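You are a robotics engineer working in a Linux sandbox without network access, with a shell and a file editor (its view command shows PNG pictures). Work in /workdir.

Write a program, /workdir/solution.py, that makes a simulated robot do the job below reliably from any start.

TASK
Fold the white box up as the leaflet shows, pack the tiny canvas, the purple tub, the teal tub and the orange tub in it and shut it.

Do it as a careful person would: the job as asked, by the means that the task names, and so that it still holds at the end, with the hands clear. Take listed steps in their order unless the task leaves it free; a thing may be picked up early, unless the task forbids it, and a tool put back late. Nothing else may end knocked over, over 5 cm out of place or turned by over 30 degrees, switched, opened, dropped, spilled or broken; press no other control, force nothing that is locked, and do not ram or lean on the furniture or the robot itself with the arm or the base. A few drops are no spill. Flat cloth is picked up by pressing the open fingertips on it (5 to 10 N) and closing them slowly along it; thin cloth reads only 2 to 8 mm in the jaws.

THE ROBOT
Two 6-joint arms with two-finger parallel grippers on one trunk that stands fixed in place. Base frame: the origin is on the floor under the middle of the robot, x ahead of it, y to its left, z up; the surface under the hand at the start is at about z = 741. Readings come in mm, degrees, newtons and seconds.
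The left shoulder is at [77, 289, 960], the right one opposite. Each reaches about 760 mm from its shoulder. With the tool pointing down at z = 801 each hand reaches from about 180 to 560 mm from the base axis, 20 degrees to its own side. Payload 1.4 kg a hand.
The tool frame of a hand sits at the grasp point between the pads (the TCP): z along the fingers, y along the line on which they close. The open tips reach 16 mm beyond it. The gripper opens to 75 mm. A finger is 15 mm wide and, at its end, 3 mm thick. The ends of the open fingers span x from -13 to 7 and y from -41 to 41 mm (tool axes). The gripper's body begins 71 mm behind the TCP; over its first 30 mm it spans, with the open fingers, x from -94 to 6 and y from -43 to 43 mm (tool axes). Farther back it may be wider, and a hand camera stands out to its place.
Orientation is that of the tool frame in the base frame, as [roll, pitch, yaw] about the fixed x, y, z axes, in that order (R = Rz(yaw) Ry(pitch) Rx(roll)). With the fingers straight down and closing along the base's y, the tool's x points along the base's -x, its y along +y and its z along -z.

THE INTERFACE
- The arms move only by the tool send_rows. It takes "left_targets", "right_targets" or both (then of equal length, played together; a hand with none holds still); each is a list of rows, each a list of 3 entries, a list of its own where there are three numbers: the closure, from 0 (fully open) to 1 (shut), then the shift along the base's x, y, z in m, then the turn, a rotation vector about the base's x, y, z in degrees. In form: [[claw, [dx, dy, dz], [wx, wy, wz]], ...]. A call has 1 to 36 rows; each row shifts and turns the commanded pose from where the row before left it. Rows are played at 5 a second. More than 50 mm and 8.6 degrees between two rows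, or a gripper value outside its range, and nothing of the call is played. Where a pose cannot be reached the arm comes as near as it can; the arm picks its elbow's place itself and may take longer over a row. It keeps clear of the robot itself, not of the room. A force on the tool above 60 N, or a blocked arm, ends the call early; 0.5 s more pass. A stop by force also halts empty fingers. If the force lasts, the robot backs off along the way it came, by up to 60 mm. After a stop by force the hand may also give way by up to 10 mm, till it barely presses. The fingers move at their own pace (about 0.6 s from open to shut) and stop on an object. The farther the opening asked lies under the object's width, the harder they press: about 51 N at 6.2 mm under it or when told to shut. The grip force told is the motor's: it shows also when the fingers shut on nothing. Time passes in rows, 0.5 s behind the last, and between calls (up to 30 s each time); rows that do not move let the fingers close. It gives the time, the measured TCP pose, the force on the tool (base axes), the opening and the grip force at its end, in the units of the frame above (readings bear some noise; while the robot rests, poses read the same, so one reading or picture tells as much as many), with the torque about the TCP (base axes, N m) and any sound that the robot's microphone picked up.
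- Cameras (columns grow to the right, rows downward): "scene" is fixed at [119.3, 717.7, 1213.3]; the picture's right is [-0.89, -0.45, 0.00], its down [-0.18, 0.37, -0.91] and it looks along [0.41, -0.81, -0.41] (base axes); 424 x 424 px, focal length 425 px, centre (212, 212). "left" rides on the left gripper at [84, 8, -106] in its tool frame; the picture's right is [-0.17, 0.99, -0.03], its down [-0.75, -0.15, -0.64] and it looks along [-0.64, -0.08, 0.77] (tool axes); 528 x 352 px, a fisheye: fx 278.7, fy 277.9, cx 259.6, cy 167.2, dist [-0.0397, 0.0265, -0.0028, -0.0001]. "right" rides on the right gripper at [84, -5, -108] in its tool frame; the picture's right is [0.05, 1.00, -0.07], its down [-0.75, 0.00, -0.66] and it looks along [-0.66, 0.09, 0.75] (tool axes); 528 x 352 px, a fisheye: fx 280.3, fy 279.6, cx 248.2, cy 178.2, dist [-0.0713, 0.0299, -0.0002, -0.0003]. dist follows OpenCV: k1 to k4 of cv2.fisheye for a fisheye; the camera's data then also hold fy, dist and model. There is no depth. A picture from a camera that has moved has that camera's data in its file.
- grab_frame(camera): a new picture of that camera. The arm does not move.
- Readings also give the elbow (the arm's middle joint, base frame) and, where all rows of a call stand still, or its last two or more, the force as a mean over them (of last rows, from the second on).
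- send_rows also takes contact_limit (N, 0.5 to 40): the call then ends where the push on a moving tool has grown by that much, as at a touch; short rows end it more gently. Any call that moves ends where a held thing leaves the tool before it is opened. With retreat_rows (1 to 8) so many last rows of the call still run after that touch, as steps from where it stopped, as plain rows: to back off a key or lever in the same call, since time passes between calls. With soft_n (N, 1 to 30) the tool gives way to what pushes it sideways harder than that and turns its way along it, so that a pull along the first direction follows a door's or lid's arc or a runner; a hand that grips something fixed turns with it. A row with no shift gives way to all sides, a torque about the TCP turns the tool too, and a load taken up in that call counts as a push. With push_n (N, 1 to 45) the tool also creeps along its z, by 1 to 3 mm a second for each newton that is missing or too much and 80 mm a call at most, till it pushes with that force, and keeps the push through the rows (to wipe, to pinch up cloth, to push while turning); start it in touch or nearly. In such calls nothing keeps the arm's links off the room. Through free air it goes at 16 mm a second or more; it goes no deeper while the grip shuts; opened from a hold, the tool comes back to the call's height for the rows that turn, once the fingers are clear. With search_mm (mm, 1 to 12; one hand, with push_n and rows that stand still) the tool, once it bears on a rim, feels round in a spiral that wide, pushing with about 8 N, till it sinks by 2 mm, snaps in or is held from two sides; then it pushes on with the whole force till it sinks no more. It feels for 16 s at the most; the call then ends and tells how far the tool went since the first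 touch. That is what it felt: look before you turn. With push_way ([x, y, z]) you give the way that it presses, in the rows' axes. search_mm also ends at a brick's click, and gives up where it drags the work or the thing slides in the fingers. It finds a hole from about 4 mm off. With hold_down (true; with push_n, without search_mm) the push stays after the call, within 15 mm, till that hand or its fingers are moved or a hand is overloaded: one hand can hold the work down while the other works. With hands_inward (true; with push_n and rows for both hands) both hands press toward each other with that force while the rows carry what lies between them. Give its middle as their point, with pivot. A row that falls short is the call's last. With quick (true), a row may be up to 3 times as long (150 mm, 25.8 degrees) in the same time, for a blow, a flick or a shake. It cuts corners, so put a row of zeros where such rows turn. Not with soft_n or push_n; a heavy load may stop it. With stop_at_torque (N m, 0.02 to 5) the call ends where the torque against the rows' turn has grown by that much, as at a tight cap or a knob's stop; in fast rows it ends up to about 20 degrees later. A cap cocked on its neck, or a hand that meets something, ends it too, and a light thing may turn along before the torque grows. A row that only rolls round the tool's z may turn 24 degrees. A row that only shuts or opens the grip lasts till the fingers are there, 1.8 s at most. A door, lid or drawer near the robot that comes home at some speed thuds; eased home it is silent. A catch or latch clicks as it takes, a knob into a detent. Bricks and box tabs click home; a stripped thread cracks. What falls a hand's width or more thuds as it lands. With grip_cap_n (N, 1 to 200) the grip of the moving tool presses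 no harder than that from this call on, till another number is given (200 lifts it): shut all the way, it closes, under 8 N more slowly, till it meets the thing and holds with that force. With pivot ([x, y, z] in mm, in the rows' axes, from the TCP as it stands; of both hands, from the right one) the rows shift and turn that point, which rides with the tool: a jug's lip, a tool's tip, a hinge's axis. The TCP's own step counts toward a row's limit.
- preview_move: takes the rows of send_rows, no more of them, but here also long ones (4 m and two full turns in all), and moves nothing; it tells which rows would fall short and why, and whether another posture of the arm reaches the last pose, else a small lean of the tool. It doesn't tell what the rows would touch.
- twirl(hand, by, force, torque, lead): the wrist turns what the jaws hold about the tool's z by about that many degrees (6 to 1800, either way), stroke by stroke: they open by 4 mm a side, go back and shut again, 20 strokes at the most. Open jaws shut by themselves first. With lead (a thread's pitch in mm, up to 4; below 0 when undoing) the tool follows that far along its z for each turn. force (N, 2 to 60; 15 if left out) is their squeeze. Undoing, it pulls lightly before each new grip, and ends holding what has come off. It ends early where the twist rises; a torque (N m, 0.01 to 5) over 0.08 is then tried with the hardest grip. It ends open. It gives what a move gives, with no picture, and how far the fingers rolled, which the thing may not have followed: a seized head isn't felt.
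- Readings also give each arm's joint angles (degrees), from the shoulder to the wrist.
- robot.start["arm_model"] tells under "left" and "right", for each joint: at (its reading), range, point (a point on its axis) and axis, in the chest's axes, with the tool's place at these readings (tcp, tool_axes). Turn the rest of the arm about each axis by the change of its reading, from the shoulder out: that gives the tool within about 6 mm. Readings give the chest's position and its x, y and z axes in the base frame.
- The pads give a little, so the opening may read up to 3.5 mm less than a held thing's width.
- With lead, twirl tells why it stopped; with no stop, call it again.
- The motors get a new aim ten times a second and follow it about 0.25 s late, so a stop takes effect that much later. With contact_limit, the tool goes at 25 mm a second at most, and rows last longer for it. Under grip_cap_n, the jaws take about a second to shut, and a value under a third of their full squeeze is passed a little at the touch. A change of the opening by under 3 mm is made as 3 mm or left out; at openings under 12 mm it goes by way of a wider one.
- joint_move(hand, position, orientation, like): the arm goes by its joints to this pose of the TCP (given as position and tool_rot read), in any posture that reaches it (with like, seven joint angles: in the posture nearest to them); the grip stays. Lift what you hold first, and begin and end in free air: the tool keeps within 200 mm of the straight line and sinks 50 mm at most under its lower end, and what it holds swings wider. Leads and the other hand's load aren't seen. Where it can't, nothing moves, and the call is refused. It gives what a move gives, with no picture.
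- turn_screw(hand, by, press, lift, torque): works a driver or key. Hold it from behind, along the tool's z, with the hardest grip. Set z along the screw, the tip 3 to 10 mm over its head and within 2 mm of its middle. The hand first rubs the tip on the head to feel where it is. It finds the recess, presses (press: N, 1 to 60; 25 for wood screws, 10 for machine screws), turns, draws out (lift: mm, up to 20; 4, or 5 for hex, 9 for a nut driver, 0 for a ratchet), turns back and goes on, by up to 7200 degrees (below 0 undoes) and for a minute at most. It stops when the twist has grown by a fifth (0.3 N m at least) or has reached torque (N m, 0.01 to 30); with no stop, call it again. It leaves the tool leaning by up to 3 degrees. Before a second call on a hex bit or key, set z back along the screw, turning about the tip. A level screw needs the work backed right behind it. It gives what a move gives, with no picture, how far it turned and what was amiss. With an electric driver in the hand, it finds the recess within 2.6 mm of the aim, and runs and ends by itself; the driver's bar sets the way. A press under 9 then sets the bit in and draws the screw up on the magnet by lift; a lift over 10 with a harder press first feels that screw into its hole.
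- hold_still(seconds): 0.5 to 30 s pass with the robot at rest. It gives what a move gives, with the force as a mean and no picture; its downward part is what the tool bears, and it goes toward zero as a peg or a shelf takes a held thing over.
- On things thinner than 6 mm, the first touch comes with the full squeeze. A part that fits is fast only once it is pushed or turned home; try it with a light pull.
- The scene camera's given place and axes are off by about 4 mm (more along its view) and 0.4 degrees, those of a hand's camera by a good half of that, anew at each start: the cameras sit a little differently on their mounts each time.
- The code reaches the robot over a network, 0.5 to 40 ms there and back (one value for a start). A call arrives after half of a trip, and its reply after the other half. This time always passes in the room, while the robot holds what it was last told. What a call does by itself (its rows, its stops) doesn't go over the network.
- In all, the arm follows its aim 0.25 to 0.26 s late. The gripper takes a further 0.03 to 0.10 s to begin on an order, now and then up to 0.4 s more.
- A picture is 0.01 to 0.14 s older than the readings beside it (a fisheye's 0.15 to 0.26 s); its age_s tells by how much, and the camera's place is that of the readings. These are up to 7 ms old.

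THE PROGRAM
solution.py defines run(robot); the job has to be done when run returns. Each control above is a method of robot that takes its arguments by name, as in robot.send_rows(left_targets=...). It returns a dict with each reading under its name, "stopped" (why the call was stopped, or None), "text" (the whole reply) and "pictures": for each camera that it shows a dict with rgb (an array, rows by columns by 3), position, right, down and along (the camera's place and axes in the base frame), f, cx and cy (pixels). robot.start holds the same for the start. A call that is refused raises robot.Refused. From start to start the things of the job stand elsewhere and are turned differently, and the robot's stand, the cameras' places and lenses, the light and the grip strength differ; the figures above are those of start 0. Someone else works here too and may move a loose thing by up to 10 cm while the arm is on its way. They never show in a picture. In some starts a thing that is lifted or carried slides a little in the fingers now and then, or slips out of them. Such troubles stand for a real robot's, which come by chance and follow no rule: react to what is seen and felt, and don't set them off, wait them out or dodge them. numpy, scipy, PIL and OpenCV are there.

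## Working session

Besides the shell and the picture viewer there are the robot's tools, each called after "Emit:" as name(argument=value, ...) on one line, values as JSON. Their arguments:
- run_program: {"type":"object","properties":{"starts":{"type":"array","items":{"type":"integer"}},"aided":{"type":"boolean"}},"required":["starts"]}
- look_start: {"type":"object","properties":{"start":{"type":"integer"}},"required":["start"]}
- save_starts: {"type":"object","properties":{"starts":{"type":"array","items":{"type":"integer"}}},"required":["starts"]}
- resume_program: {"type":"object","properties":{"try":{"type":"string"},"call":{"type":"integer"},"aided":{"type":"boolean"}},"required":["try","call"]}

Start 0 reads:
t: 0.0
left_position: [313.2, 117.3, 984.4]
left_tool_rot: [179.9, 0.1, 179.9]
left_contact_force: [-0.5, 1.0, -0.1]
left_torque: [-0.03, 0.03, 0.01]
left_finger_gap: 74.9
left_grip_force: 0.1
left_joint angles: [31.6, 16.9, 0.0, 84.2, 78.9, 90.1, 31.5]
left_elbow: [141.9, 249.1, 1213.0]
right_position: [318.6, -99.5, 952.2]
right_tool_rot: [179.7, 0.1, -179.9]
right_contact_force: [-0.6, 0.0, 0.0]
right_torque: [-0.01, 0.01, 0.01]
right_finger_gap: 74.9
right_grip_force: 0.0
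right_joint angles: [33.4, 20.0, 0.0, 87.2, 72.6, 89.8, 33.3]
right_elbow: [152.1, -239.0, 1207.9]
chest position: [-0.0, 0.0, 959.9]
chest axes: [[1.0, 0.0, 0.0], [0.0, 1.0, 0.0], [0.0, 0.0, 1.0]]
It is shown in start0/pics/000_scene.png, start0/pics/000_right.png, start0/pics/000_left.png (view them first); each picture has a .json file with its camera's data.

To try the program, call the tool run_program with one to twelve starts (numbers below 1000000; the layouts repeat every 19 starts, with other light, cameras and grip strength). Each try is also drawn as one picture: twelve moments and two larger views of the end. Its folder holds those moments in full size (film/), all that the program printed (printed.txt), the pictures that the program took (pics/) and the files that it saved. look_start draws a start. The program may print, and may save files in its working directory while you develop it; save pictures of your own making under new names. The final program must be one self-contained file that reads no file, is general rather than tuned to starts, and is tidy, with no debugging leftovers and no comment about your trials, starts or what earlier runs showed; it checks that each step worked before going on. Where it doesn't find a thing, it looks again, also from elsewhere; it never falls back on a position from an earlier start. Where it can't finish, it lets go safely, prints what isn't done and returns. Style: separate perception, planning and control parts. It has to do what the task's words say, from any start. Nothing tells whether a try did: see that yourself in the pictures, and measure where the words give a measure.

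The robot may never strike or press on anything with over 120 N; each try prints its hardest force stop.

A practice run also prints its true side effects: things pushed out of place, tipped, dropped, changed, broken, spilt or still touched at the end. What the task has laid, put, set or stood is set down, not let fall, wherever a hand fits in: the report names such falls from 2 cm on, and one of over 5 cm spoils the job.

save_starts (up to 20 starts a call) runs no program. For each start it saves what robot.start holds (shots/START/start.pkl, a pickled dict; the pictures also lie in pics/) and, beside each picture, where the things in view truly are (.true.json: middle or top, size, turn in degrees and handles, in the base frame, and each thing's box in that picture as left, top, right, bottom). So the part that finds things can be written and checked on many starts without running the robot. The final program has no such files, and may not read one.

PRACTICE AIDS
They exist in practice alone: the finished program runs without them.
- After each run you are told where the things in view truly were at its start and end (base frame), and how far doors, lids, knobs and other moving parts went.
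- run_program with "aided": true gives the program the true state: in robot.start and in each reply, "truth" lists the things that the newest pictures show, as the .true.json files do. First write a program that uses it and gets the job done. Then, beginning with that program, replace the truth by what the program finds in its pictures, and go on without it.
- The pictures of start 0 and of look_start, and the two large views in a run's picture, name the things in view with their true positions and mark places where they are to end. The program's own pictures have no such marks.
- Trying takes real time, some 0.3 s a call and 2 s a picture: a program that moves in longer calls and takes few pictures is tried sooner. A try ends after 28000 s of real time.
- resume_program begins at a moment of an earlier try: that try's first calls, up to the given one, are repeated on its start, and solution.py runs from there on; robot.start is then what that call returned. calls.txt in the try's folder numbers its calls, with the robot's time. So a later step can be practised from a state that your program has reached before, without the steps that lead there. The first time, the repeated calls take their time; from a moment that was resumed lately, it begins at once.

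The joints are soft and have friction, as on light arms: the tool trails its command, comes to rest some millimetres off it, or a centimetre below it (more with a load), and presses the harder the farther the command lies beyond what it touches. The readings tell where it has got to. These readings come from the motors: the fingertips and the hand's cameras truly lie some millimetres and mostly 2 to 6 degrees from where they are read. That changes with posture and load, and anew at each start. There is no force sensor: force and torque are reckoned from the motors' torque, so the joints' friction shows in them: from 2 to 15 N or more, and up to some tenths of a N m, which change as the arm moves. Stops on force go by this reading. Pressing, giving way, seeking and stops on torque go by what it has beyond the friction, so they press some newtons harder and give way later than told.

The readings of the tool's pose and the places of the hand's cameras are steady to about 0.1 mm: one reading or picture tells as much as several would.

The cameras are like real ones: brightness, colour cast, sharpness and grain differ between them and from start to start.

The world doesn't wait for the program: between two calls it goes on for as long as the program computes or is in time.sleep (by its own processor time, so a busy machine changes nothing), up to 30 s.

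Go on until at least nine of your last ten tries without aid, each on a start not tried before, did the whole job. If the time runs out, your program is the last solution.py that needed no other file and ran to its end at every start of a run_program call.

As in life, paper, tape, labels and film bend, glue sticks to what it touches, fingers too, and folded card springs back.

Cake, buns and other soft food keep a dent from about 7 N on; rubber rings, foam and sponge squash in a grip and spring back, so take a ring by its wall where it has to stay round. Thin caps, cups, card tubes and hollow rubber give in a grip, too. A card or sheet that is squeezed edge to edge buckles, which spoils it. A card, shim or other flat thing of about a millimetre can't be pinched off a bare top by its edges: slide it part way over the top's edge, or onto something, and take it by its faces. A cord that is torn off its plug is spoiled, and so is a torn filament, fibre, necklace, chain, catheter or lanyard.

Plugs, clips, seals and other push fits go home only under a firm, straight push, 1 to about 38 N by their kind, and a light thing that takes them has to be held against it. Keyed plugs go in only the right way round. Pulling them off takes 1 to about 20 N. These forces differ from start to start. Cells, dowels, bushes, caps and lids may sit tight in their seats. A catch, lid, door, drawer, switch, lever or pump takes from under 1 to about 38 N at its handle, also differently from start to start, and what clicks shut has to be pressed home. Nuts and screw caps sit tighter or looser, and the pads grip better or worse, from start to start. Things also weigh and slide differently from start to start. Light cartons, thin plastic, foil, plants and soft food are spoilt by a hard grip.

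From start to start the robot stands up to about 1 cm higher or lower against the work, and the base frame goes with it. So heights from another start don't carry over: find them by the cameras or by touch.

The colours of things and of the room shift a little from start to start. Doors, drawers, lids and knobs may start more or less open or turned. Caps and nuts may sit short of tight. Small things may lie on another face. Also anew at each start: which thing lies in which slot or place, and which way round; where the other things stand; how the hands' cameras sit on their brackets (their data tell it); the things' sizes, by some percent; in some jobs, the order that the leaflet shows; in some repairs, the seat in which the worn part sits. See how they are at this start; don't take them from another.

```bash
cd /workdir; ls -laR . | head -50; cat start0/pics/*.json; nproc; free -g; python3 -c "import cv2, scipy, numpy; print(cv2.__version__, scipy.__version__, numpy.__version__)"; pip list 2>/dev/null
```

```text
.:
total 16
drwxr-xr-x  4 agent agent 4096 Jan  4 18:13 .
drwxr-xr-x 22 root  root  4096 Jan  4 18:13 ..
drwxr-xr-x  2 agent agent 4096 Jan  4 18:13 pics
drwxr-xr-x  3 agent agent 4096 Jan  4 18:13 start0

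./pics:
total 8
drwxr-xr-x 2 agent agent 4096 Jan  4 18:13 .
drwxr-xr-x 4 agent agent 4096 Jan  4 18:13 ..

./start0:
total 12
drwxr-xr-x 3 agent agent 4096 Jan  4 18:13 .
drwxr-xr-x 4 agent agent 4096 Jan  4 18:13 ..
drwxr-xr-x 2 agent agent 4096 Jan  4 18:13 pics

./start0/pics:
total 900
drwxr-xr-x 2 agent agent   4096 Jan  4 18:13 .
drwxr-xr-x 3 agent agent   4096 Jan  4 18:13 ..
-rw-r--r-- 1 agent agent    275 Jan  1  1970 000_left.json
-rw-r--r-- 1 agent agent 313651 Jan  1  1970 000_left.png
-rw-r--r-- 1 agent agent    273 Jan  1  1970 000_right.json
-rw-r--r-- 1 agent agent 276844 Jan  1  1970 000_right.png
-rw-r--r-- 1 agent agent    197 Jan  1  1970 000_scene.json
-rw-r--r-- 1 agent agent 304393 Jan  1  1970 000_scene.png
{"position": [228.2, 124.9, 1090.3], "right": [0.1681, 0.9852, 0.0319], "down": [0.7524, -0.1491, 0.6416], "along": [0.6369, -0.0839, -0.7663], "f": 278.7, "cx": 259.6, "cy": 167.2, "fy": 277.9, "dist": [-0.0397, 0.0265, -0.0028, -0.0001], "model": "fisheye", "age_s": 0.195}{"position": [233.5, -105.7, 1059.8], "right": [-0.0575, 0.9956, 0.0732], "down": [0.7523, -0.0049, 0.6589], "along": [0.6564, 0.093, -0.7487], "f": 280.3, "cx": 248.2, "cy": 178.2, "fy": 279.6, "dist": [-0.0713, 0.0299, -0.0002, -0.0003], "model": "fisheye", "age_s": 0.2}{"position": [119.3, 717.7, 1213.3], "right": [-0.8929, -0.4503, 0.0], "down": [-0.1849, 0.3667, -0.9118], "along": [0.4106, -0.8141, -0.4107], "f": 424.8, "cx": 212.0, "cy": 212.0, "age_s": 0.052}2
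               total        used        free      shared  buff/cache   available
Mem:               3           0           3           0           0           3
Swap:              0           0           0
4.12.0 1.16.1 2.3.5
```

View /workdir/start0/pics/000_scene.png

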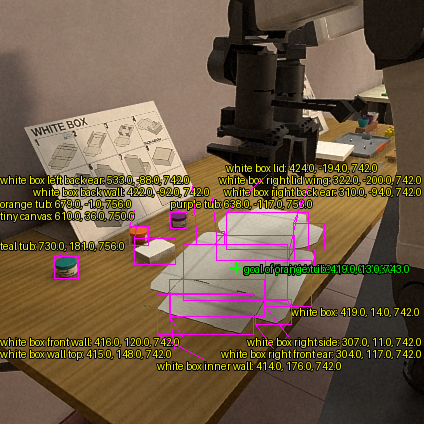

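View /workdir/start0/pics/000_right.png

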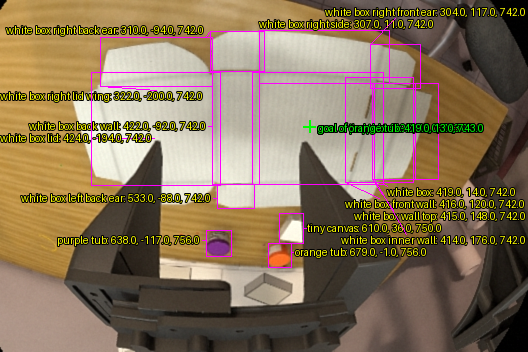

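View /workdir/start0/pics/000_left.png

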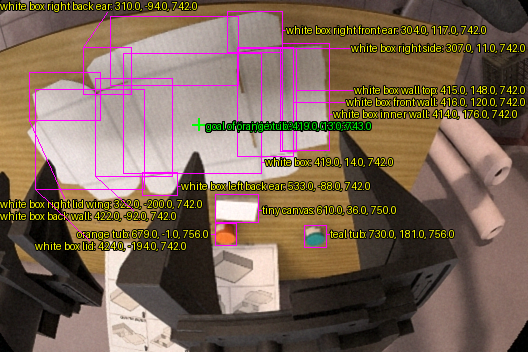

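Emit:
save_starts(starts=[0,1,2,3,4,5,6,7,8,9,10,11,12,13,14,15,16,17,18,19])

```text
shots/0: start.pkl, pics/000_scene.true.json, pics/000_right.true.json, pics/000_left.true.json
shots/1: start.pkl, pics/000_scene.true.json, pics/000_right.true.json, pics/000_left.true.json
shots/2: start.pkl, pics/000_scene.true.json, pics/000_right.true.json, pics/000_left.true.json
shots/3: start.pkl, pics/000_scene.true.json, pics/000_right.true.json, pics/000_left.true.json
shots/4: start.pkl, pics/000_scene.true.json, pics/000_right.true.json, pics/000_left.true.json
shots/5: start.pkl, pics/000_scene.true.json, pics/000_right.true.json, pics/000_left.true.json
shots/6: start.pkl, pics/000_scene.true.json, pics/000_right.true.json, pics/000_left.true.json
shots/7: start.pkl, pics/000_scene.true.json, pics/000_right.true.json, pics/000_left.true.json
shots/8: start.pkl, pics/000_scene.true.json, pics/000_right.true.json, pics/000_left.true.json
shots/9: start.pkl, pics/000_scene.true.json, pics/000_right.true.json, pics/000_left.true.json
shots/10: start.pkl, pics/000_scene.true.json, pics/000_right.true.json, pics/000_left.true.json
shots/11: start.pkl, pics/000_scene.true.json, pics/000_right.true.json, pics/000_left.true.json
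shots/12: start.pkl, pics/000_scene.true.json, pics/000_right.true.json, pics/000_left.true.json
shots/13: start.pkl, pics/000_scene.true.json, pics/000_right.true.json, pics/000_left.true.json
shots/14: start.pkl, pics/000_scene.true.json, pics/000_right.true.json, pics/000_left.true.json
shots/15: start.pkl, pics/000_scene.true.json, pics/000_right.true.json, pics/000_left.true.json
shots/16: start.pkl, pics/000_scene.true.json, pics/000_right.true.json, pics/000_left.true.json
shots/17: start.pkl, pics/000_scene.true.json, pics/000_right.true.json, pics/000_left.true.json
shots/18: start.pkl, pics/000_scene.true.json, pics/000_right.true.json, pics/000_left.true.json
shots/19: start.pkl, pics/000_scene.true.json, pics/000_right.true.json, pics/000_left.true.json
```

```bash
cd /workdir; ls -R shots/0; cat shots/0/pics/000_scene.true.json; echo; cat shots/0/pics/000_right.true.json; echo; python3 -c "
import pickle
d=pickle.load(open('shots/0/start.pkl','rb'))
for k,v in d.items():
    if k=='pictures':
        for c,p in v.items(): print(c,{a:(b if a!='rgb' else b.shape) for a,b in p.items()})
    else: print(k,':',v)
"
```

```text
shots/0:
pics
start.pkl

shots/0/pics:
000_left.json
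000_left.png
000_left.true.json
000_right.json
000_right.png
000_right.true.json
000_scene.json
000_scene.png
000_scene.true.json
{"time_s": 0.0, "things": [{"name": "white box", "centre": [419.0, 14.0, 742.0], "size": [172.0, 159.0, 2.0], "yaw": -178.0, "tilt": 0, "foot_top_z": [741.0, 743.0], "box": [183, 244, 287, 300]}, {"name": "tiny canvas", "centre": [610.0, 36.0, 750.0], "size": [76.0, 54.0, 18.0], "yaw": 74.0, "tilt": 0, "foot_top_z": [741.0, 759.0], "box": [134, 238, 175, 264]}, {"name": "white box inside", "top": [419.0, 13.0, 743.0], "size": [146.0, 126.0], "yaw": -178.0}, {"name": "purple tub", "centre": [638.0, -117.0, 756.0], "size": [43.0, 43.0, 29.0], "yaw": -65.0, "tilt": 0, "foot_top_z": [741.0, 770.0], "box": [170, 212, 187, 228]}, {"name": "teal tub", "centre": [730.0, 181.0, 756.0], "size": [43.0, 43.0, 29.0], "yaw": -159.0, "tilt": 0, "foot_top_z": [741.0, 770.0], "box": [54, 256, 78, 278]}, {"name": "orange tub", "centre": [679.0, -1.0, 756.0], "size": [43.0, 43.0, 29.0], "yaw": 34.0, "tilt": 0, "foot_top_z": [741.0, 770.0], "box": [129, 226, 148, 245]}, {"name": "white box right back ear", "centre": [310.0, -94.0, 742.0], "handles": [[315.0, -115.0, 742.0]], "moves": "turns", "axis": [-1.0, -0.03, 0.0], "pivot": [308.0, -66.0, 742.0], "now": 0.0, "shut_open": [90.0, 0.0], "box": [289, 249, 314, 265]}, {"name": "white box right lid wing", "centre": [322.0, -200.0, 742.0], "handles": [[305.0, -213.0, 742.0]], "moves": "turns", "axis": [-0.03, 1.0, 0.0], "pivot": [342.0, -196.0, 742.0], "now": 0.0, "shut_open": [90.0, 0.0], "box": [293, 223, 324, 249]}, {"name": "white box back wall", "centre": [422.0, -92.0, 742.0], "moves": "turns", "axis": [-1.0, -0.03, 0.0], "pivot": [421.0, -66.0, 742.0], "now": -0.0, "shut_open": [90.0, 0.0], "box": [216, 235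, 294, 260]}, {"name": "white box right side", "centre": [307.0, 11.0, 742.0], "moves": "turns", "axis": [-0.03, 1.0, 0.0], "pivot": [333.0, 12.0, 742.0], "now": -0.0, "shut_open": [90.0, 0.0], "box": [265, 260, 311, 306]}, {"name": "white box right front ear", "centre": [304.0, 117.0, 742.0], "handles": [[307.0, 140.0, 742.0]], "moves": "turns", "axis": [1.0, 0.03, 0.0], "pivot": [304.0, 88.0, 742.0], "now": -0.0, "shut_open": [90.0, 0.0], "box": [255, 299, 291, 324]}, {"name": "white box lid", "centre": [424.0, -194.0, 742.0], "moves": "turns", "axis": [-1.0, -0.03, 0.0], "pivot": [422.0, -118.0, 742.0], "now": 0.0, "shut_open": [90.0, 0.0], "box": [226, 212, 308, 249]}, {"name": "white box front wall", "centre": [416.0, 120.0, 742.0], "moves": "turns", "axis": [1.0, 0.03, 0.0], "pivot": [416.0, 94.0, 742.0], "now": -0.0, "shut_open": [90.0, 0.0], "box": [169, 279, 264, 316]}, {"name": "white box wall top", "centre": [415.0, 148.0, 742.0], "moves": "turns", "axis": [1.0, 0.03, 0.0], "pivot": [415.0, 146.0, 742.0], "now": -0.0, "shut_open": [90.0, 0.0], "box": [170, 293, 253, 316]}, {"name": "white box inner wall", "centre": [414.0, 176.0, 742.0], "handles": [[414.0, 194.0, 742.0]], "moves": "turns", "axis": [1.0, 0.03, 0.0], "pivot": [415.0, 150.0, 742.0], "now": -0.0, "shut_open": [90.0, 0.0], "box": [157, 294, 253, 334]}, {"name": "white box left back ear", "centre": [533.0, -88.0, 742.0], "handles": [[523.0, -109.0, 742.0]], "moves": "turns", "axis": [-1.0, -0.03, 0.0], "pivot": [533.0, -60.0, 742.0], "now": 0.0, "shut_open": [90.0, 0.0], "box": [196, 231, 224, 244]}]}
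{"time_s": 0.0, "things": [{"name": "white box", "centre": [419.0, 14.0, 742.0], "size": [172.0, 159.0, 2.0], "yaw": -178.0, "tilt": 0, "foot_top_z": [741.0, 743.0], "box": [252, 72, 383, 184]}, {"name": "tiny canvas", "centre": [610.0, 36.0, 750.0], "size": [76.0, 54.0, 18.0], "yaw": 74.0, "tilt": 0, "foot_top_z": [741.0, 759.0], "box": [279, 213, 303, 243]}, {"name": "white box inside", "top": [419.0, 13.0, 743.0], "size": [146.0, 126.0], "yaw": -178.0}, {"name": "purple tub", "centre": [638.0, -117.0, 756.0], "size": [43.0, 43.0, 29.0], "yaw": -65.0, "tilt": 0, "foot_top_z": [741.0, 770.0], "box": [206, 230, 231, 256]}, {"name": "teal tub", "centre": [730.0, 181.0, 756.0], "size": [43.0, 43.0, 29.0], "yaw": -159.0, "tilt": 0, "foot_top_z": [741.0, 770.0]}, {"name": "orange tub", "centre": [679.0, -1.0, 756.0], "size": [43.0, 43.0, 29.0], "yaw": 34.0, "tilt": 0, "foot_top_z": [741.0, 770.0], "box": [268, 243, 291, 267]}, {"name": "white box right back ear", "centre": [310.0, -94.0, 742.0], "handles": [[315.0, -115.0, 742.0]], "moves": "turns", "axis": [-1.0, -0.03, 0.0], "pivot": [308.0, -66.0, 742.0], "now": 0.0, "shut_open": [90.0, 0.0], "box": [210, 31, 264, 71]}, {"name": "white box right lid wing", "centre": [322.0, -200.0, 742.0], "handles": [[305.0, -213.0, 742.0]], "moves": "turns", "axis": [-0.03, 1.0, 0.0], "pivot": [342.0, -196.0, 742.0], "now": 0.0, "shut_open": [90.0, 0.0], "box": [100, 37, 212, 86]}, {"name": "white box back wall", "centre": [422.0, -92.0, 742.0], "moves": "turns", "axis": [-1.0, -0.03, 0.0], "pivot": [421.0, -66.0, 742.0], "now": -0.0, "shut_open": [90.0, 0.0], "box": [212, 71, 259, 184]}, {"name": "white box right side", "centre": [307.0, 11.0, 742.0], "moves": "turns", "axis": [-0.03, 1.0, 0.0], "pivot": [333.0, 12.0, 742.0], "now": -0.0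, "shut_open": [90.0, 0.0], "box": [259, 30, 389, 83]}, {"name": "white box right front ear", "centre": [304.0, 117.0, 742.0], "handles": [[307.0, 140.0, 742.0]], "moves": "turns", "axis": [1.0, 0.03, 0.0], "pivot": [304.0, 88.0, 742.0], "now": -0.0, "shut_open": [90.0, 0.0], "box": [370, 44, 420, 88]}, {"name": "white box lid", "centre": [424.0, -194.0, 742.0], "moves": "turns", "axis": [-1.0, -0.03, 0.0], "pivot": [422.0, -118.0, 742.0], "now": 0.0, "shut_open": [90.0, 0.0], "box": [91, 72, 220, 185]}, {"name": "white box front wall", "centre": [416.0, 120.0, 742.0], "moves": "turns", "axis": [1.0, 0.03, 0.0], "pivot": [416.0, 94.0, 742.0], "now": -0.0, "shut_open": [90.0, 0.0], "box": [345, 77, 413, 182]}, {"name": "white box wall top", "centre": [415.0, 148.0, 742.0], "moves": "turns", "axis": [1.0, 0.03, 0.0], "pivot": [415.0, 146.0, 742.0], "now": -0.0, "shut_open": [90.0, 0.0], "box": [372, 83, 415, 179]}, {"name": "white box inner wall", "centre": [414.0, 176.0, 742.0], "handles": [[414.0, 194.0, 742.0]], "moves": "turns", "axis": [1.0, 0.03, 0.0], "pivot": [415.0, 150.0, 742.0], "now": -0.0, "shut_open": [90.0, 0.0], "box": [374, 83, 438, 179]}, {"name": "white box left back ear", "centre": [533.0, -88.0, 742.0], "handles": [[523.0, -109.0, 742.0]], "moves": "turns", "axis": [-1.0, -0.03, 0.0], "pivot": [533.0, -60.0, 742.0], "now": 0.0, "shut_open": [90.0, 0.0], "box": [217, 184, 254, 208]}]}
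stopped : None
text : t: 0.0
left_position: [313.2, 117.3, 984.4]
left_tool_rot: [179.9, 0.1, 179.9]
left_contact_force: [-0.5, 1.0, -0.1]
left_torque: [-0.03, 0.03, 0.01]
left_finger_gap: 74.9
left_grip_force: 0.1
left_joint angles: [31.6, 16.9, 0.0, 84.2, 78.9, 90.1, 31.5]
left_elbow: [141.9, 249.1, 1213.0]
right_position: [318.6, -99.5, 952.2]
right_tool_rot: [179.7, 0.1, -179.9]
right_contact_force: [-0.6, 0.0, 0.0]
right_torque: [-0.01, 0.01, 0.01]
right_finger_gap: 74.9
right_grip_force: 0.0
right_joint angles: [33.4, 20.0, 0.0, 87.2, 72.6, 89.8, 33.3]
right_elbow: [152.1, -239.0, 1207.9]
chest position: [-0.0, 0.0, 959.9]
chest axes: [[1.0, 0.0, 0.0], [0.0, 1.0, 0.0], [0.0, 0.0, 1.0]]
t : 0.0
left_position : [313.2, 117.3, 984.4]
left_tool_rot : [179.9, 0.1, 179.9]
left_contact_force : [-0.5, 1.0, -0.1]
left_torque : [-0.03, 0.03, 0.01]
left_finger_gap : 74.9
left_grip_force : 0.1
left_joint angles : [31.6, 16.9, 0.0, 84.2, 78.9, 90.1, 31.5]
left_elbow : [141.9, 249.1, 1213.0]
right_position : [318.6, -99.5, 952.2]
right_tool_rot : [179.7, 0.1, -179.9]
right_contact_force : [-0.6, 0.0, 0.0]
right_torque : [-0.01, 0.01, 0.01]
right_finger_gap : 74.9
right_grip_force : 0.0
right_joint angles : [33.4, 20.0, 0.0, 87.2, 72.6, 89.8, 33.3]
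right_elbow : [152.1, -239.0, 1207.9]
chest position : [-0.0, 0.0, 959.9]
chest axes : [[1.0, 0.0, 0.0], [0.0, 1.0, 0.0], [0.0, 0.0, 1.0]]
scene {'position': array([ 119.3,  717.7, 1213.3]), 'right': array([-0.8929, -0.4503,  0.    ]), 'down': array([-0.1849,  0.3667, -0.9118]), 'along': array([ 0.4106, -0.8141, -0.4107]), 'f': 424.8, 'cx': 212.0, 'cy': 212.0, 'age_s': 0.052, 'rgb': (424, 424, 3)}
right {'position': array([ 233.5, -105.7, 1059.8]), 'right': array([-0.0575,  0.9956,  0.0732]), 'down': array([ 0.7523, -0.0049,  0.6589]), 'along': array([ 0.6564,  0.093 , -0.7487]), 'f': 280.3, 'cx': 248.2, 'cy': 178.2, 'fy': 279.6, 'dist': array([-0.0713,  0.0299, -0.0002, -0.0003]), 'model': 'fisheye', 'age_s': 0.2, 'rgb': (352, 528, 3)}
left {'position': array([ 228.2,  124.9, 1090.3]), 'right': array([0.1681, 0.9852, 0.0319]), 'down': array([ 0.7524, -0.1491,  0.6416]), 'along': array([ 0.6369, -0.0839, -0.7663]), 'f': 278.7, 'cx': 259.6, 'cy': 167.2, 'fy': 277.9, 'dist': array([-0.0397,  0.0265, -0.0028, -0.0001]), 'model': 'fisheye', 'age_s': 0.195, 'rgb': (352, 528, 3)}
arm_model : {'left': {'at': [31.63, 16.85, 0.0, 84.17, 78.9, 90.11, 31.5], 'range': [[-148.0, 173.0], [-88.0, 118.0], [0.0, 0.0], [2.0, 175.0], [-88.0, 88.0], [2.0, 178.0], [-118.0, 118.0]], 'point': [[60.0, 300.0, -40.9], [77.0, 289.5, 0.0], [77.0, 289.5, 0.0], [142.2, 249.3, 252.7], [356.7, 117.2, 264.7], [390.4, 96.5, 190.8], [356.9, 117.2, 155.4]], 'axis': [[0.0, 0.0, -1.0], [0.5245, 0.8514, 0.0], [0.0, 0.0, 0.0], [0.5245, 0.8514, 0.0], [0.5245, 0.8514, 0.0], [0.8514, -0.5245, 0.0014], [-0.0022, -0.0009, 1.0]], 'slides': [False, False, False, False, False, False, False], 'tcp': [313.2, 117.4, 24.3], 'tool_axes': [[-1.0, 0.0023, -0.0022], [0.0023, 1.0, 0.0009], [0.0022, 0.0009, -1.0]]}, 'right': {'at':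 [33.42, 20.03, 0.0, 87.18, 72.56, 89.76, 33.3], 'range': [[-148.0, 173.0], [-88.0, 118.0], [0.0, 0.0], [2.0, 175.0], [-88.0, 88.0], [2.0, 178.0], [-118.0, 118.0]], 'point': [[60.0, -300.0, -40.9], [76.7, -289.0, 0.0], [76.7, -289.0, 0.0], [152.1, -239.2, 248.0], [362.3, -100.5, 232.9], [395.5, -78.6, 159.0], [362.6, -100.1, 123.6]], 'axis': [[0.0, 0.0, 1.0], [-0.5508, 0.8346, 0.0], [0.0, 0.0, 0.0], [-0.5508, 0.8346, 0.0], [-0.5508, 0.8346, 0.0], [-0.8346, -0.5508, -0.004], [0.001, 0.0057, -1.0]], 'slides': [False, False, False, False, False, False, False], 'tcp': [318.7, -99.5, -7.5], 'tool_axes': [[-1.0, -0.0021, -0.001], [-0.0021, 1.0, 0.0057], [0.001, 0.0057, -1.0]]}}
```

```bash
cd /workdir; mkdir -p v; python3 -c "
import cv2, numpy as np
ims=[cv2.imread(f'shots/{i}/pics/000_scene.png') for i in range(20)]
for k in range(2):
    rows=[np.hstack(ims[k*12+r*4:k*12+r*4+4]) for r in range(3 if k==0 else 2)]
    cv2.imwrite(f'v/scenes{k}.png',np.vstack(rows))
im=ims[0][90:250,10:200]
cv2.imwrite('v/leaf0.png',cv2.resize(im,None,fx=6,fy=6,interpolation=cv2.INTER_CUBIC))
"
python3 -c "
import json,pickle
for i in range(20):
    T={}
    for c in ['scene','left','right']:
        for t in json.load(open(f'/workdir/shots/{i}/pics/000_{c}.true.json'))['things']: T[t['name']]=t
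    d=pickle.load(open(f'/workdir/shots/{i}/start.pkl','rb'))
    print(i,[ (n[:6],T[n]['centre'],T[n]['size'],T[n]['yaw'],T[n]['tilt']) for n in ['white box','tiny canvas','purple tub','teal tub','orange tub'] if n in T])
    print('   ',d['left_position'],d['right_position'],d['pictures']['scene']['position'], [n for n in T if not n.startswith('white box') and 'tub' not in n and 'canvas' not in n], len(T))
"
```

```text
0 [('white ', [419.0, 14.0, 742.0], [172.0, 159.0, 2.0], -178.0, 0), ('tiny c', [610.0, 36.0, 750.0], [76.0, 54.0, 18.0], 74.0, 0), ('purple', [638.0, -117.0, 756.0], [43.0, 43.0, 29.0], -65.0, 0), ('teal t', [730.0, 181.0, 756.0], [43.0, 43.0, 29.0], -159.0, 0), ('orange', [679.0, -1.0, 756.0], [43.0, 43.0, 29.0], 34.0, 0)]
    [313.2, 117.3, 984.4] [318.6, -99.5, 952.2] [ 119.3  717.7 1213.3] [] 16
1 [('white ', [263.0, 86.0, 751.0], [172.0, 159.0, 2.0], -176.0, 0), ('tiny c', [532.0, -3.0, 758.0], [68.0, 48.0, 16.0], -102.0, 0), ('purple', [451.0, 254.0, 764.0], [46.0, 46.0, 29.0], -33.0, 0), ('teal t', [555.0, -86.0, 764.0], [46.0, 46.0, 29.0], -154.0, 0), ('orange', [428.0, 118.0, 764.0], [46.0, 46.0, 29.0], 31.0, 0)]
    [309.7, 243.9, 961.3] [324.6, -78.9, 961.1] [ 412.3 -752.2 1148.3] [] 16
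2 [('white ', [409.0, 265.0, 750.0], [172.0, 159.0, 2.0], -171.0, 0), ('tiny c', [602.0, -67.0, 758.0], [67.0, 48.0, 16.0], -103.0, 0), ('purple', [611.0, 159.0, 765.0], [41.0, 41.0, 31.0], -58.0, 0), ('teal t', [610.0, 218.0, 765.0], [41.0, 41.0, 31.0], -6.0, 0), ('orange', [647.0, 41.0, 765.0], [41.0, 41.0, 31.0], 143.0, 0)]
    [294.8, 264.4, 960.4] [267.3, -58.6, 960.7] [-138.4  800.9 1052.8] [] 16
3 [('white ', [322.0, -57.0, 735.0], [172.0, 159.0, 2.0], -162.0, 0), ('tiny c', [544.0, -168.0, 742.0], [69.0, 49.0, 17.0], 15.0, 0), ('purple', [587.0, 81.0, 750.0], [39.0, 39.0, 32.0], -107.0, 0), ('teal t', [559.0, 154.0, 750.0], [39.0, 39.0, 32.0], 160.0, 0), ('orange', [515.0, -113.0, 750.0], [39.0, 39.0, 32.0], 165.0, 0)]
    [339.4, 508.7, 945.2] [289.5, -166.0, 990.2] [ 142.4 -839.7 1055.3] [] 16
4 [('white ', [393.0, 187.0, 742.0], [172.0, 159.0, 2.0], -146.0, 0), ('tiny c', [573.0, -70.0, 751.0], [73.0, 52.0, 18.0], -168.0, 0), ('purple', [585.0, 173.0, 756.0], [41.0, 41.0, 28.0], -88.0, 4), ('teal t', [567.0, -187.0, 755.0], [41.0, 41.0, 28.0], 27.0, 0), ('orange', [576.0, 95.0, 757.0], [41.0, 41.0, 28.0], 100.0, 0)]
    [349.9, 179.9, 952.0] [353.9, -490.8, 950.8] [  60.6  778.2 1098.7] [] 16
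5 [('white ', [395.0, 99.0, 734.0], [172.0, 159.0, 2.0], -165.0, 0), ('tiny c', [591.0, -111.0, 743.0], [75.0, 54.0, 18.0], -126.0, 2), ('purple', [626.0, 175.0, 749.0], [43.0, 43.0, 32.0], 56.0, 0), ('teal t', [604.0, 59.0, 749.0], [43.0, 43.0, 32.0], 13.0, 0), ('orange', [513.0, 269.0, 749.0], [43.0, 43.0, 32.0], -127.0, 0)]
    [290.9, 165.2, 1006.2] [364.5, -468.4, 942.5] [  22.   669.8 1093.5] ['square post'] 16
6 [('white ', [365.0, -76.0, 747.0], [172.0, 159.0, 2.0], 172.0, 0), ('tiny c', [556.0, -198.0, 754.0], [68.0, 48.0, 16.0], -31.0, 0), ('purple', [516.0, 184.0, 761.0], [41.0, 41.0, 31.0], -143.0, 0), ('teal t', [606.0, 21.0, 761.0], [41.0, 41.0, 31.0], -43.0, 0), ('orange', [535.0, -259.0, 761.0], [41.0, 41.0, 31.0], -116.0, 0)]
    [261.4, 80.2, 1020.9] [331.9, -214.0, 956.7] [ -209.6 -1059.1  1249.4] [] 16
7 [('white ', [257.0, -149.0, 743.0], [172.0, 159.0, 2.0], 143.0, 0), ('tiny c', [497.0, -185.0, 751.0], [76.0, 54.0, 18.0], 129.0, 0), ('purple', [473.0, 0.0, 756.0], [40.0, 40.0, 29.0], -131.0, 0), ('teal t', [590.0, 111.0, 756.0], [40.0, 40.0, 29.0], -110.0, 0), ('orange', [528.0, 29.0, 756.0], [40.0, 40.0, 29.0], -56.0, 0)]
    [321.1, 89.7, 953.3] [320.0, -230.2, 992.5] [ 228.5  713.1 1175.5] [] 16
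8 [('white ', [306.0, 62.0, 751.0], [172.0, 159.0, 2.0], 168.0, 0), ('tiny c', [421.0, -264.0, 759.0], [74.0, 53.0, 18.0], 92.0, 0), ('purple', [499.0, 192.0, 766.0], [44.0, 44.0, 32.0], -124.0, 0), ('teal t', [501.0, -29.0, 766.0], [44.0, 44.0, 32.0], 29.0, 0), ('orange', [496.0, 48.0, 766.0], [44.0, 44.0, 32.0], 53.0, 0)]
    [303.9, 141.4, 959.9] [317.5, -103.9, 961.1] [   5.9  763.4 1095.5] [] 16
9 [('white ', [419.0, 12.0, 746.0], [172.0, 159.0, 2.0], 170.0, 0), ('tiny c', [665.0, -50.0, 753.0], [65.0, 47.0, 16.0], -134.0, 0), ('purple', [759.0, 263.0, 759.0], [41.0, 41.0, 29.0], 113.0, 0), ('teal t', [639.0, 116.0, 759.0], [41.0, 41.0, 29.0], -141.0, 0), ('orange', [629.0, 188.0, 759.0], [41.0, 41.0, 29.0], 175.0, 0)]
    [342.6, 197.4, 955.8] [266.4, -62.1, 1012.6] [ -65.8 -662.1 1250.9] [] 16
10 [('white ', [406.0, 57.0, 734.0], [172.0, 159.0, 2.0], 169.0, 0), ('tiny c', [622.0, -292.0, 742.0], [76.0, 54.0, 18.0], -85.0, 0), ('purple', [734.0, 182.0, 747.0], [45.0, 45.0, 29.0], 44.0, 0), ('teal t', [651.0, -168.0, 747.0], [45.0, 45.0, 29.0], -59.0, 0), ('orange', [608.0, -65.0, 747.0], [45.0, 45.0, 29.0], 19.0, 0)]
    [306.0, 135.2, 993.0] [301.4, -143.3, 972.8] [  26.3 -761.5 1166.8] [] 16
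11 [('white ', [379.0, 136.0, 748.0], [172.0, 159.0, 2.0], -178.0, 0), ('tiny c', [520.0, -329.0, 756.0], [74.0, 53.0, 18.0], -7.0, 0), ('purple', [561.0, 151.0, 763.0], [43.0, 43.0, 31.0], 79.0, 0), ('teal t', [564.0, -135.0, 763.0], [43.0, 43.0, 31.0], 59.0, 0), ('orange', [572.0, 44.0, 763.0], [43.0, 43.0, 31.0], -57.0, 0)]
    [314.0, 113.9, 958.2] [303.5, -137.7, 998.0] [ 279.8 -789.7 1232.6] [] 16
12 [('white ', [273.0, -55.0, 746.0], [172.0, 159.0, 2.0], 167.0, 0), ('tiny c', [407.0, -257.0, 754.0], [72.0, 51.0, 18.0], 60.0, 0), ('purple', [446.0, -151.0, 761.0], [45.0, 45.0, 32.0], -132.0, 0), ('teal t', [502.0, -16.0, 761.0], [45.0, 45.0, 32.0], 165.0, 0), ('orange', [475.0, 193.0, 761.0], [45.0, 45.0, 32.0], 157.0, 0)]
    [265.3, 66.2, 999.4] [320.6, -229.2, 956.3] [ 144.2  691.7 1209.8] [] 16
13 [('white ', [336.0, -132.0, 738.0], [172.0, 159.0, 2.0], 169.0, 0), ('tiny c', [482.0, -311.0, 746.0], [68.0, 49.0, 17.0], 100.0, 0), ('purple', [513.0, -143.0, 752.0], [40.0, 40.0, 30.0], -162.0, 0), ('teal t', [426.0, 111.0, 752.0], [40.0, 40.0, 30.0], 161.0, 0), ('orange', [538.0, -57.0, 752.0], [40.0, 40.0, 30.0], 62.0, 0)]
    [293.4, 407.4, 981.1] [288.7, -267.8, 992.2] [-114.  -764.6 1204.9] [] 16
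14 [('white ', [350.0, 135.0, 749.0], [172.0, 159.0, 2.0], 168.0, 0), ('tiny c', [433.0, -238.0, 757.0], [69.0, 49.0, 17.0], -144.0, 0), ('purple', [458.0, -75.0, 764.0], [41.0, 41.0, 32.0], 113.0, 0), ('teal t', [520.0, 38.0, 764.0], [41.0, 41.0, 32.0], -88.0, 0), ('orange', [524.0, 120.0, 764.0], [41.0, 41.0, 32.0], 96.0, 0)]
    [339.5, 201.3, 959.6] [309.9, -124.1, 959.6] [ -27.9 -616.5 1248.1] [] 16
15 [('white ', [472.0, 23.0, 744.0], [172.0, 159.0, 2.0], 175.0, 0), ('tiny c', [656.0, 30.0, 752.0], [71.0, 51.0, 17.0], -28.0, 0), ('purple', [658.0, -52.0, 758.0], [42.0, 42.0, 29.0], 112.0, 0), ('teal t', [659.0, -138.0, 758.0], [42.0, 42.0, 29.0], -110.0, 0), ('orange', [662.0, 207.0, 758.0], [42.0, 42.0, 29.0], -11.0, 0)]
    [305.5, 133.2, 954.4] [307.7, -128.6, 954.3] [  72.   621.8 1192.6] [] 16
16 [('white ', [272.0, 103.0, 744.0], [172.0, 159.0, 2.0], 180.0, 0), ('tiny c', [488.0, -49.0, 751.0], [65.0, 46.0, 16.0], 84.0, 0), ('purple', [498.0, 31.0, 758.0], [44.0, 44.0, 30.0], -117.0, 0), ('teal t', [476.0, 125.0, 758.0], [44.0, 44.0, 30.0], -47.0, 0), ('orange', [506.0, -223.0, 758.0], [44.0, 44.0, 30.0], 93.0, 0)]
    [344.8, 194.2, 954.3] [312.5, -119.9, 974.5] [ 275.3 -787.2 1180. ] [] 16
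17 [('white ', [394.0, 122.0, 738.0], [172.0, 159.0, 2.0], -168.0, 0), ('tiny c', [579.0, -180.0, 745.0], [68.0, 48.0, 16.0], -136.0, 0), ('purple', [600.0, -79.0, 752.0], [43.0, 43.0, 31.0], 132.0, 0), ('teal t', [607.0, 5.0, 752.0], [43.0, 43.0, 31.0], 87.0, 0), ('orange', [616.0, 168.0, 752.0], [43.0, 43.0, 31.0], -83.0, 0)]
    [362.7, 155.3, 948.1] [253.4, -101.2, 1020.5] [ 255.4 -815.2 1034. ] [] 16
18 [('white ', [315.0, 19.0, 732.0], [172.0, 159.0, 2.0], 176.0, 0), ('tiny c', [576.0, -160.0, 739.0], [67.0, 48.0, 16.0], 78.0, 0), ('purple', [505.0, -183.0, 746.0], [41.0, 41.0, 30.0], 8.0, 0), ('teal t', [545.0, 184.0, 746.0], [41.0, 41.0, 30.0], -16.0, 0), ('orange', [508.0, -88.0, 746.0], [41.0, 41.0, 30.0], 115.0, 0)]
    [323.9, 79.0, 942.6] [281.8, -179.1, 998.2] [ 165.8  679.9 1217.4] [] 16
19 [('white ', [419.0, 14.0, 742.0], [172.0, 159.0, 2.0], -178.0, 0), ('tiny c', [610.0, 36.0, 750.0], [76.0, 54.0, 18.0], 74.0, 0), ('purple', [638.0, -117.0, 756.0], [43.0, 43.0, 29.0], -65.0, 0), ('teal t', [730.0, 181.0, 756.0], [43.0, 43.0, 29.0], -159.0, 0), ('orange', [679.0, -1.0, 756.0], [43.0, 43.0, 29.0], 34.0, 0)]
    [364.3, 213.6, 952.3] [312.1, -118.7, 952.7] [  16.6 -778.1 1105.9] [] 16
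```

View /workdir/v/scenes0.png

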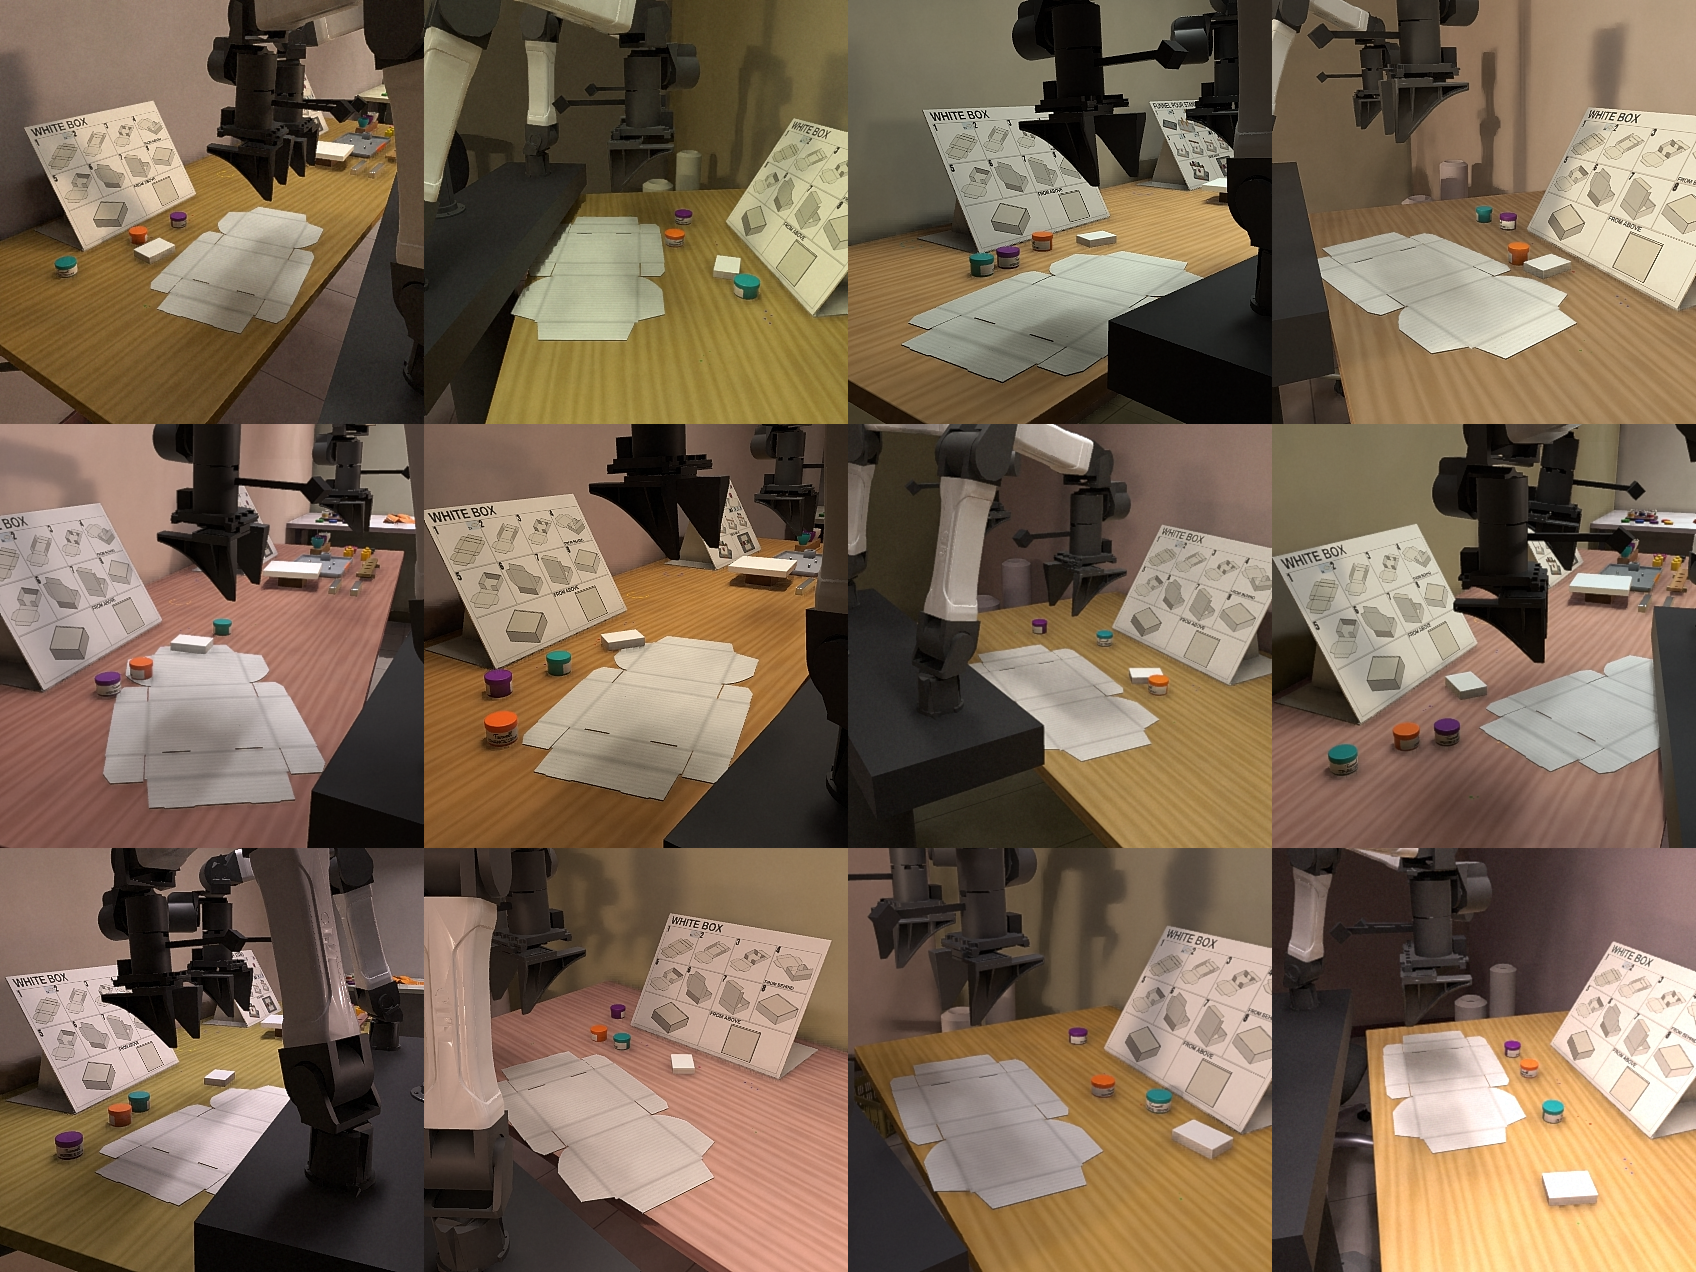

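View /workdir/v/leaf0.png

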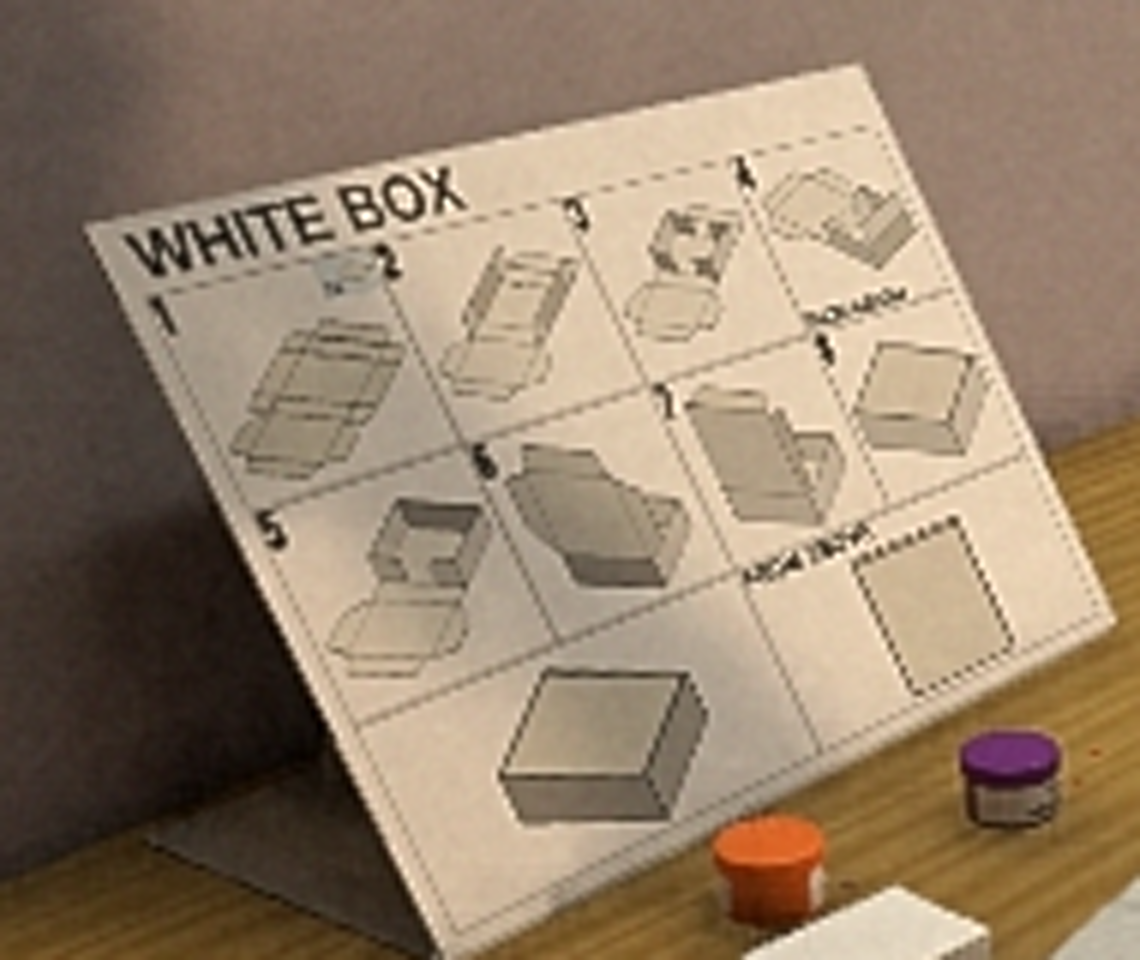

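```bash
cd /workdir; python3 -c "
import cv2, numpy as np
for cam in ['left','right']:
    ims=[cv2.imread(f'shots/{i}/pics/000_{cam}.png') for i in range(20)]
    rows=[np.hstack(ims[r*3:r*3+3]) for r in range(3)]
    cv2.imwrite(f'v/{cam}0.png',np.vstack(rows))
"
python3 -c "
import json,pickle,numpy as np
A={}
for i in range(20):
    T={}
    for c in ['scene','left','right']:
        for t in json.load(open(f'/workdir/shots/{i}/pics/000_{c}.true.json'))['things']: T[t['name']]=t
    b=T['white box']; y=np.radians(b['yaw']); R=np.array([[np.cos(y),-np.sin(y),0],[np.sin(y),np.cos(y),0],[0,0,1]])
    for n,t in T.items():
        if 'pivot' in t:
            f=lambda p:(np.array(p)-b['centre'])@R
            A.setdefault(n,[]).append(np.r_[f(t['centre']),f(t['pivot']),np.array(t['axis'])@R,f(t.get('handles',[b['centre']])[0]),t['shut_open'],t['now']])
np.set_printoptions(precision=1,suppress=True,linewidth=200)
for n,a in A.items(): print(n.ljust(28),len(a),np.mean(a,0))
"
```

```text
white box right back ear     13 [111.9 104.9   0.  112.7  77.    0.    1.    0.    0.  107.7 126.    0.   90.    0.    0. ]
white box right lid wing     13 [103.2 211.2   0.   82.8 207.9   0.    0.   -1.    0.  119.9 223.5   0.   90.    0.    0. ]
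white box back wall          19 [ -0.  105.7   0.   -0.   79.8   0.    1.    0.    0.    0.    0.    0.   90.    0.    0. ]
white box right side         17 [112.1  -0.2   0.   86.   -0.2   0.    0.   -1.    0.    0.    0.    0.   90.    0.    0. ]
white box right front ear    17 [ 111.5 -106.6    0.   112.5  -77.2    0.    -1.    -0.     0.   107.4 -129.3    0.    90.     0.     0. ]
white box lid                16 [  0.2 207.9   0.    0.2 131.7   0.    1.   -0.    0.    0.    0.    0.   90.    0.    0. ]
white box front wall         19 [  -0.2 -105.8    0.    -0.2  -79.7    0.    -1.    -0.     0.     0.     0.     0.    90.     0.     0. ]
white box wall top           17 [  -0.3 -134.     0.    -0.3 -131.7    0.    -1.     0.     0.     0.     0.     0.    90.     0.     0. ]
white box inner wall         15 [  -0.  -162.     0.    -0.1 -136.3    0.    -1.    -0.     0.    -0.1 -179.8    0.    90.     0.     0. ]
white box left back ear      11 [-111.6  105.1    0.  -112.6   77.2    0.     1.     0.     0.  -101.3  126.1    0.    90.     0.     0. ]
white box left lid wing      10 [-103.   211.4    0.   -82.5  208.3    0.    -0.     1.     0.  -119.5  224.1    0.    90.     0.     0. ]
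white box left front ear     11 [-111.8 -106.5    0.  -112.5  -77.     0.    -1.    -0.     0.  -101.1 -129.2    0.    90.     0.     0. ]
white box lid flap           10 [  0.4 305.8   0.    0.2 283.8   0.    1.   -0.    0.    0.2 320.8   0.   90.    0.    0. ]
white box left side          11 [-112.2   -0.2    0.   -86.1   -0.     0.    -0.     1.     0.     0.     0.     0.    90.     0.     0. ]
```

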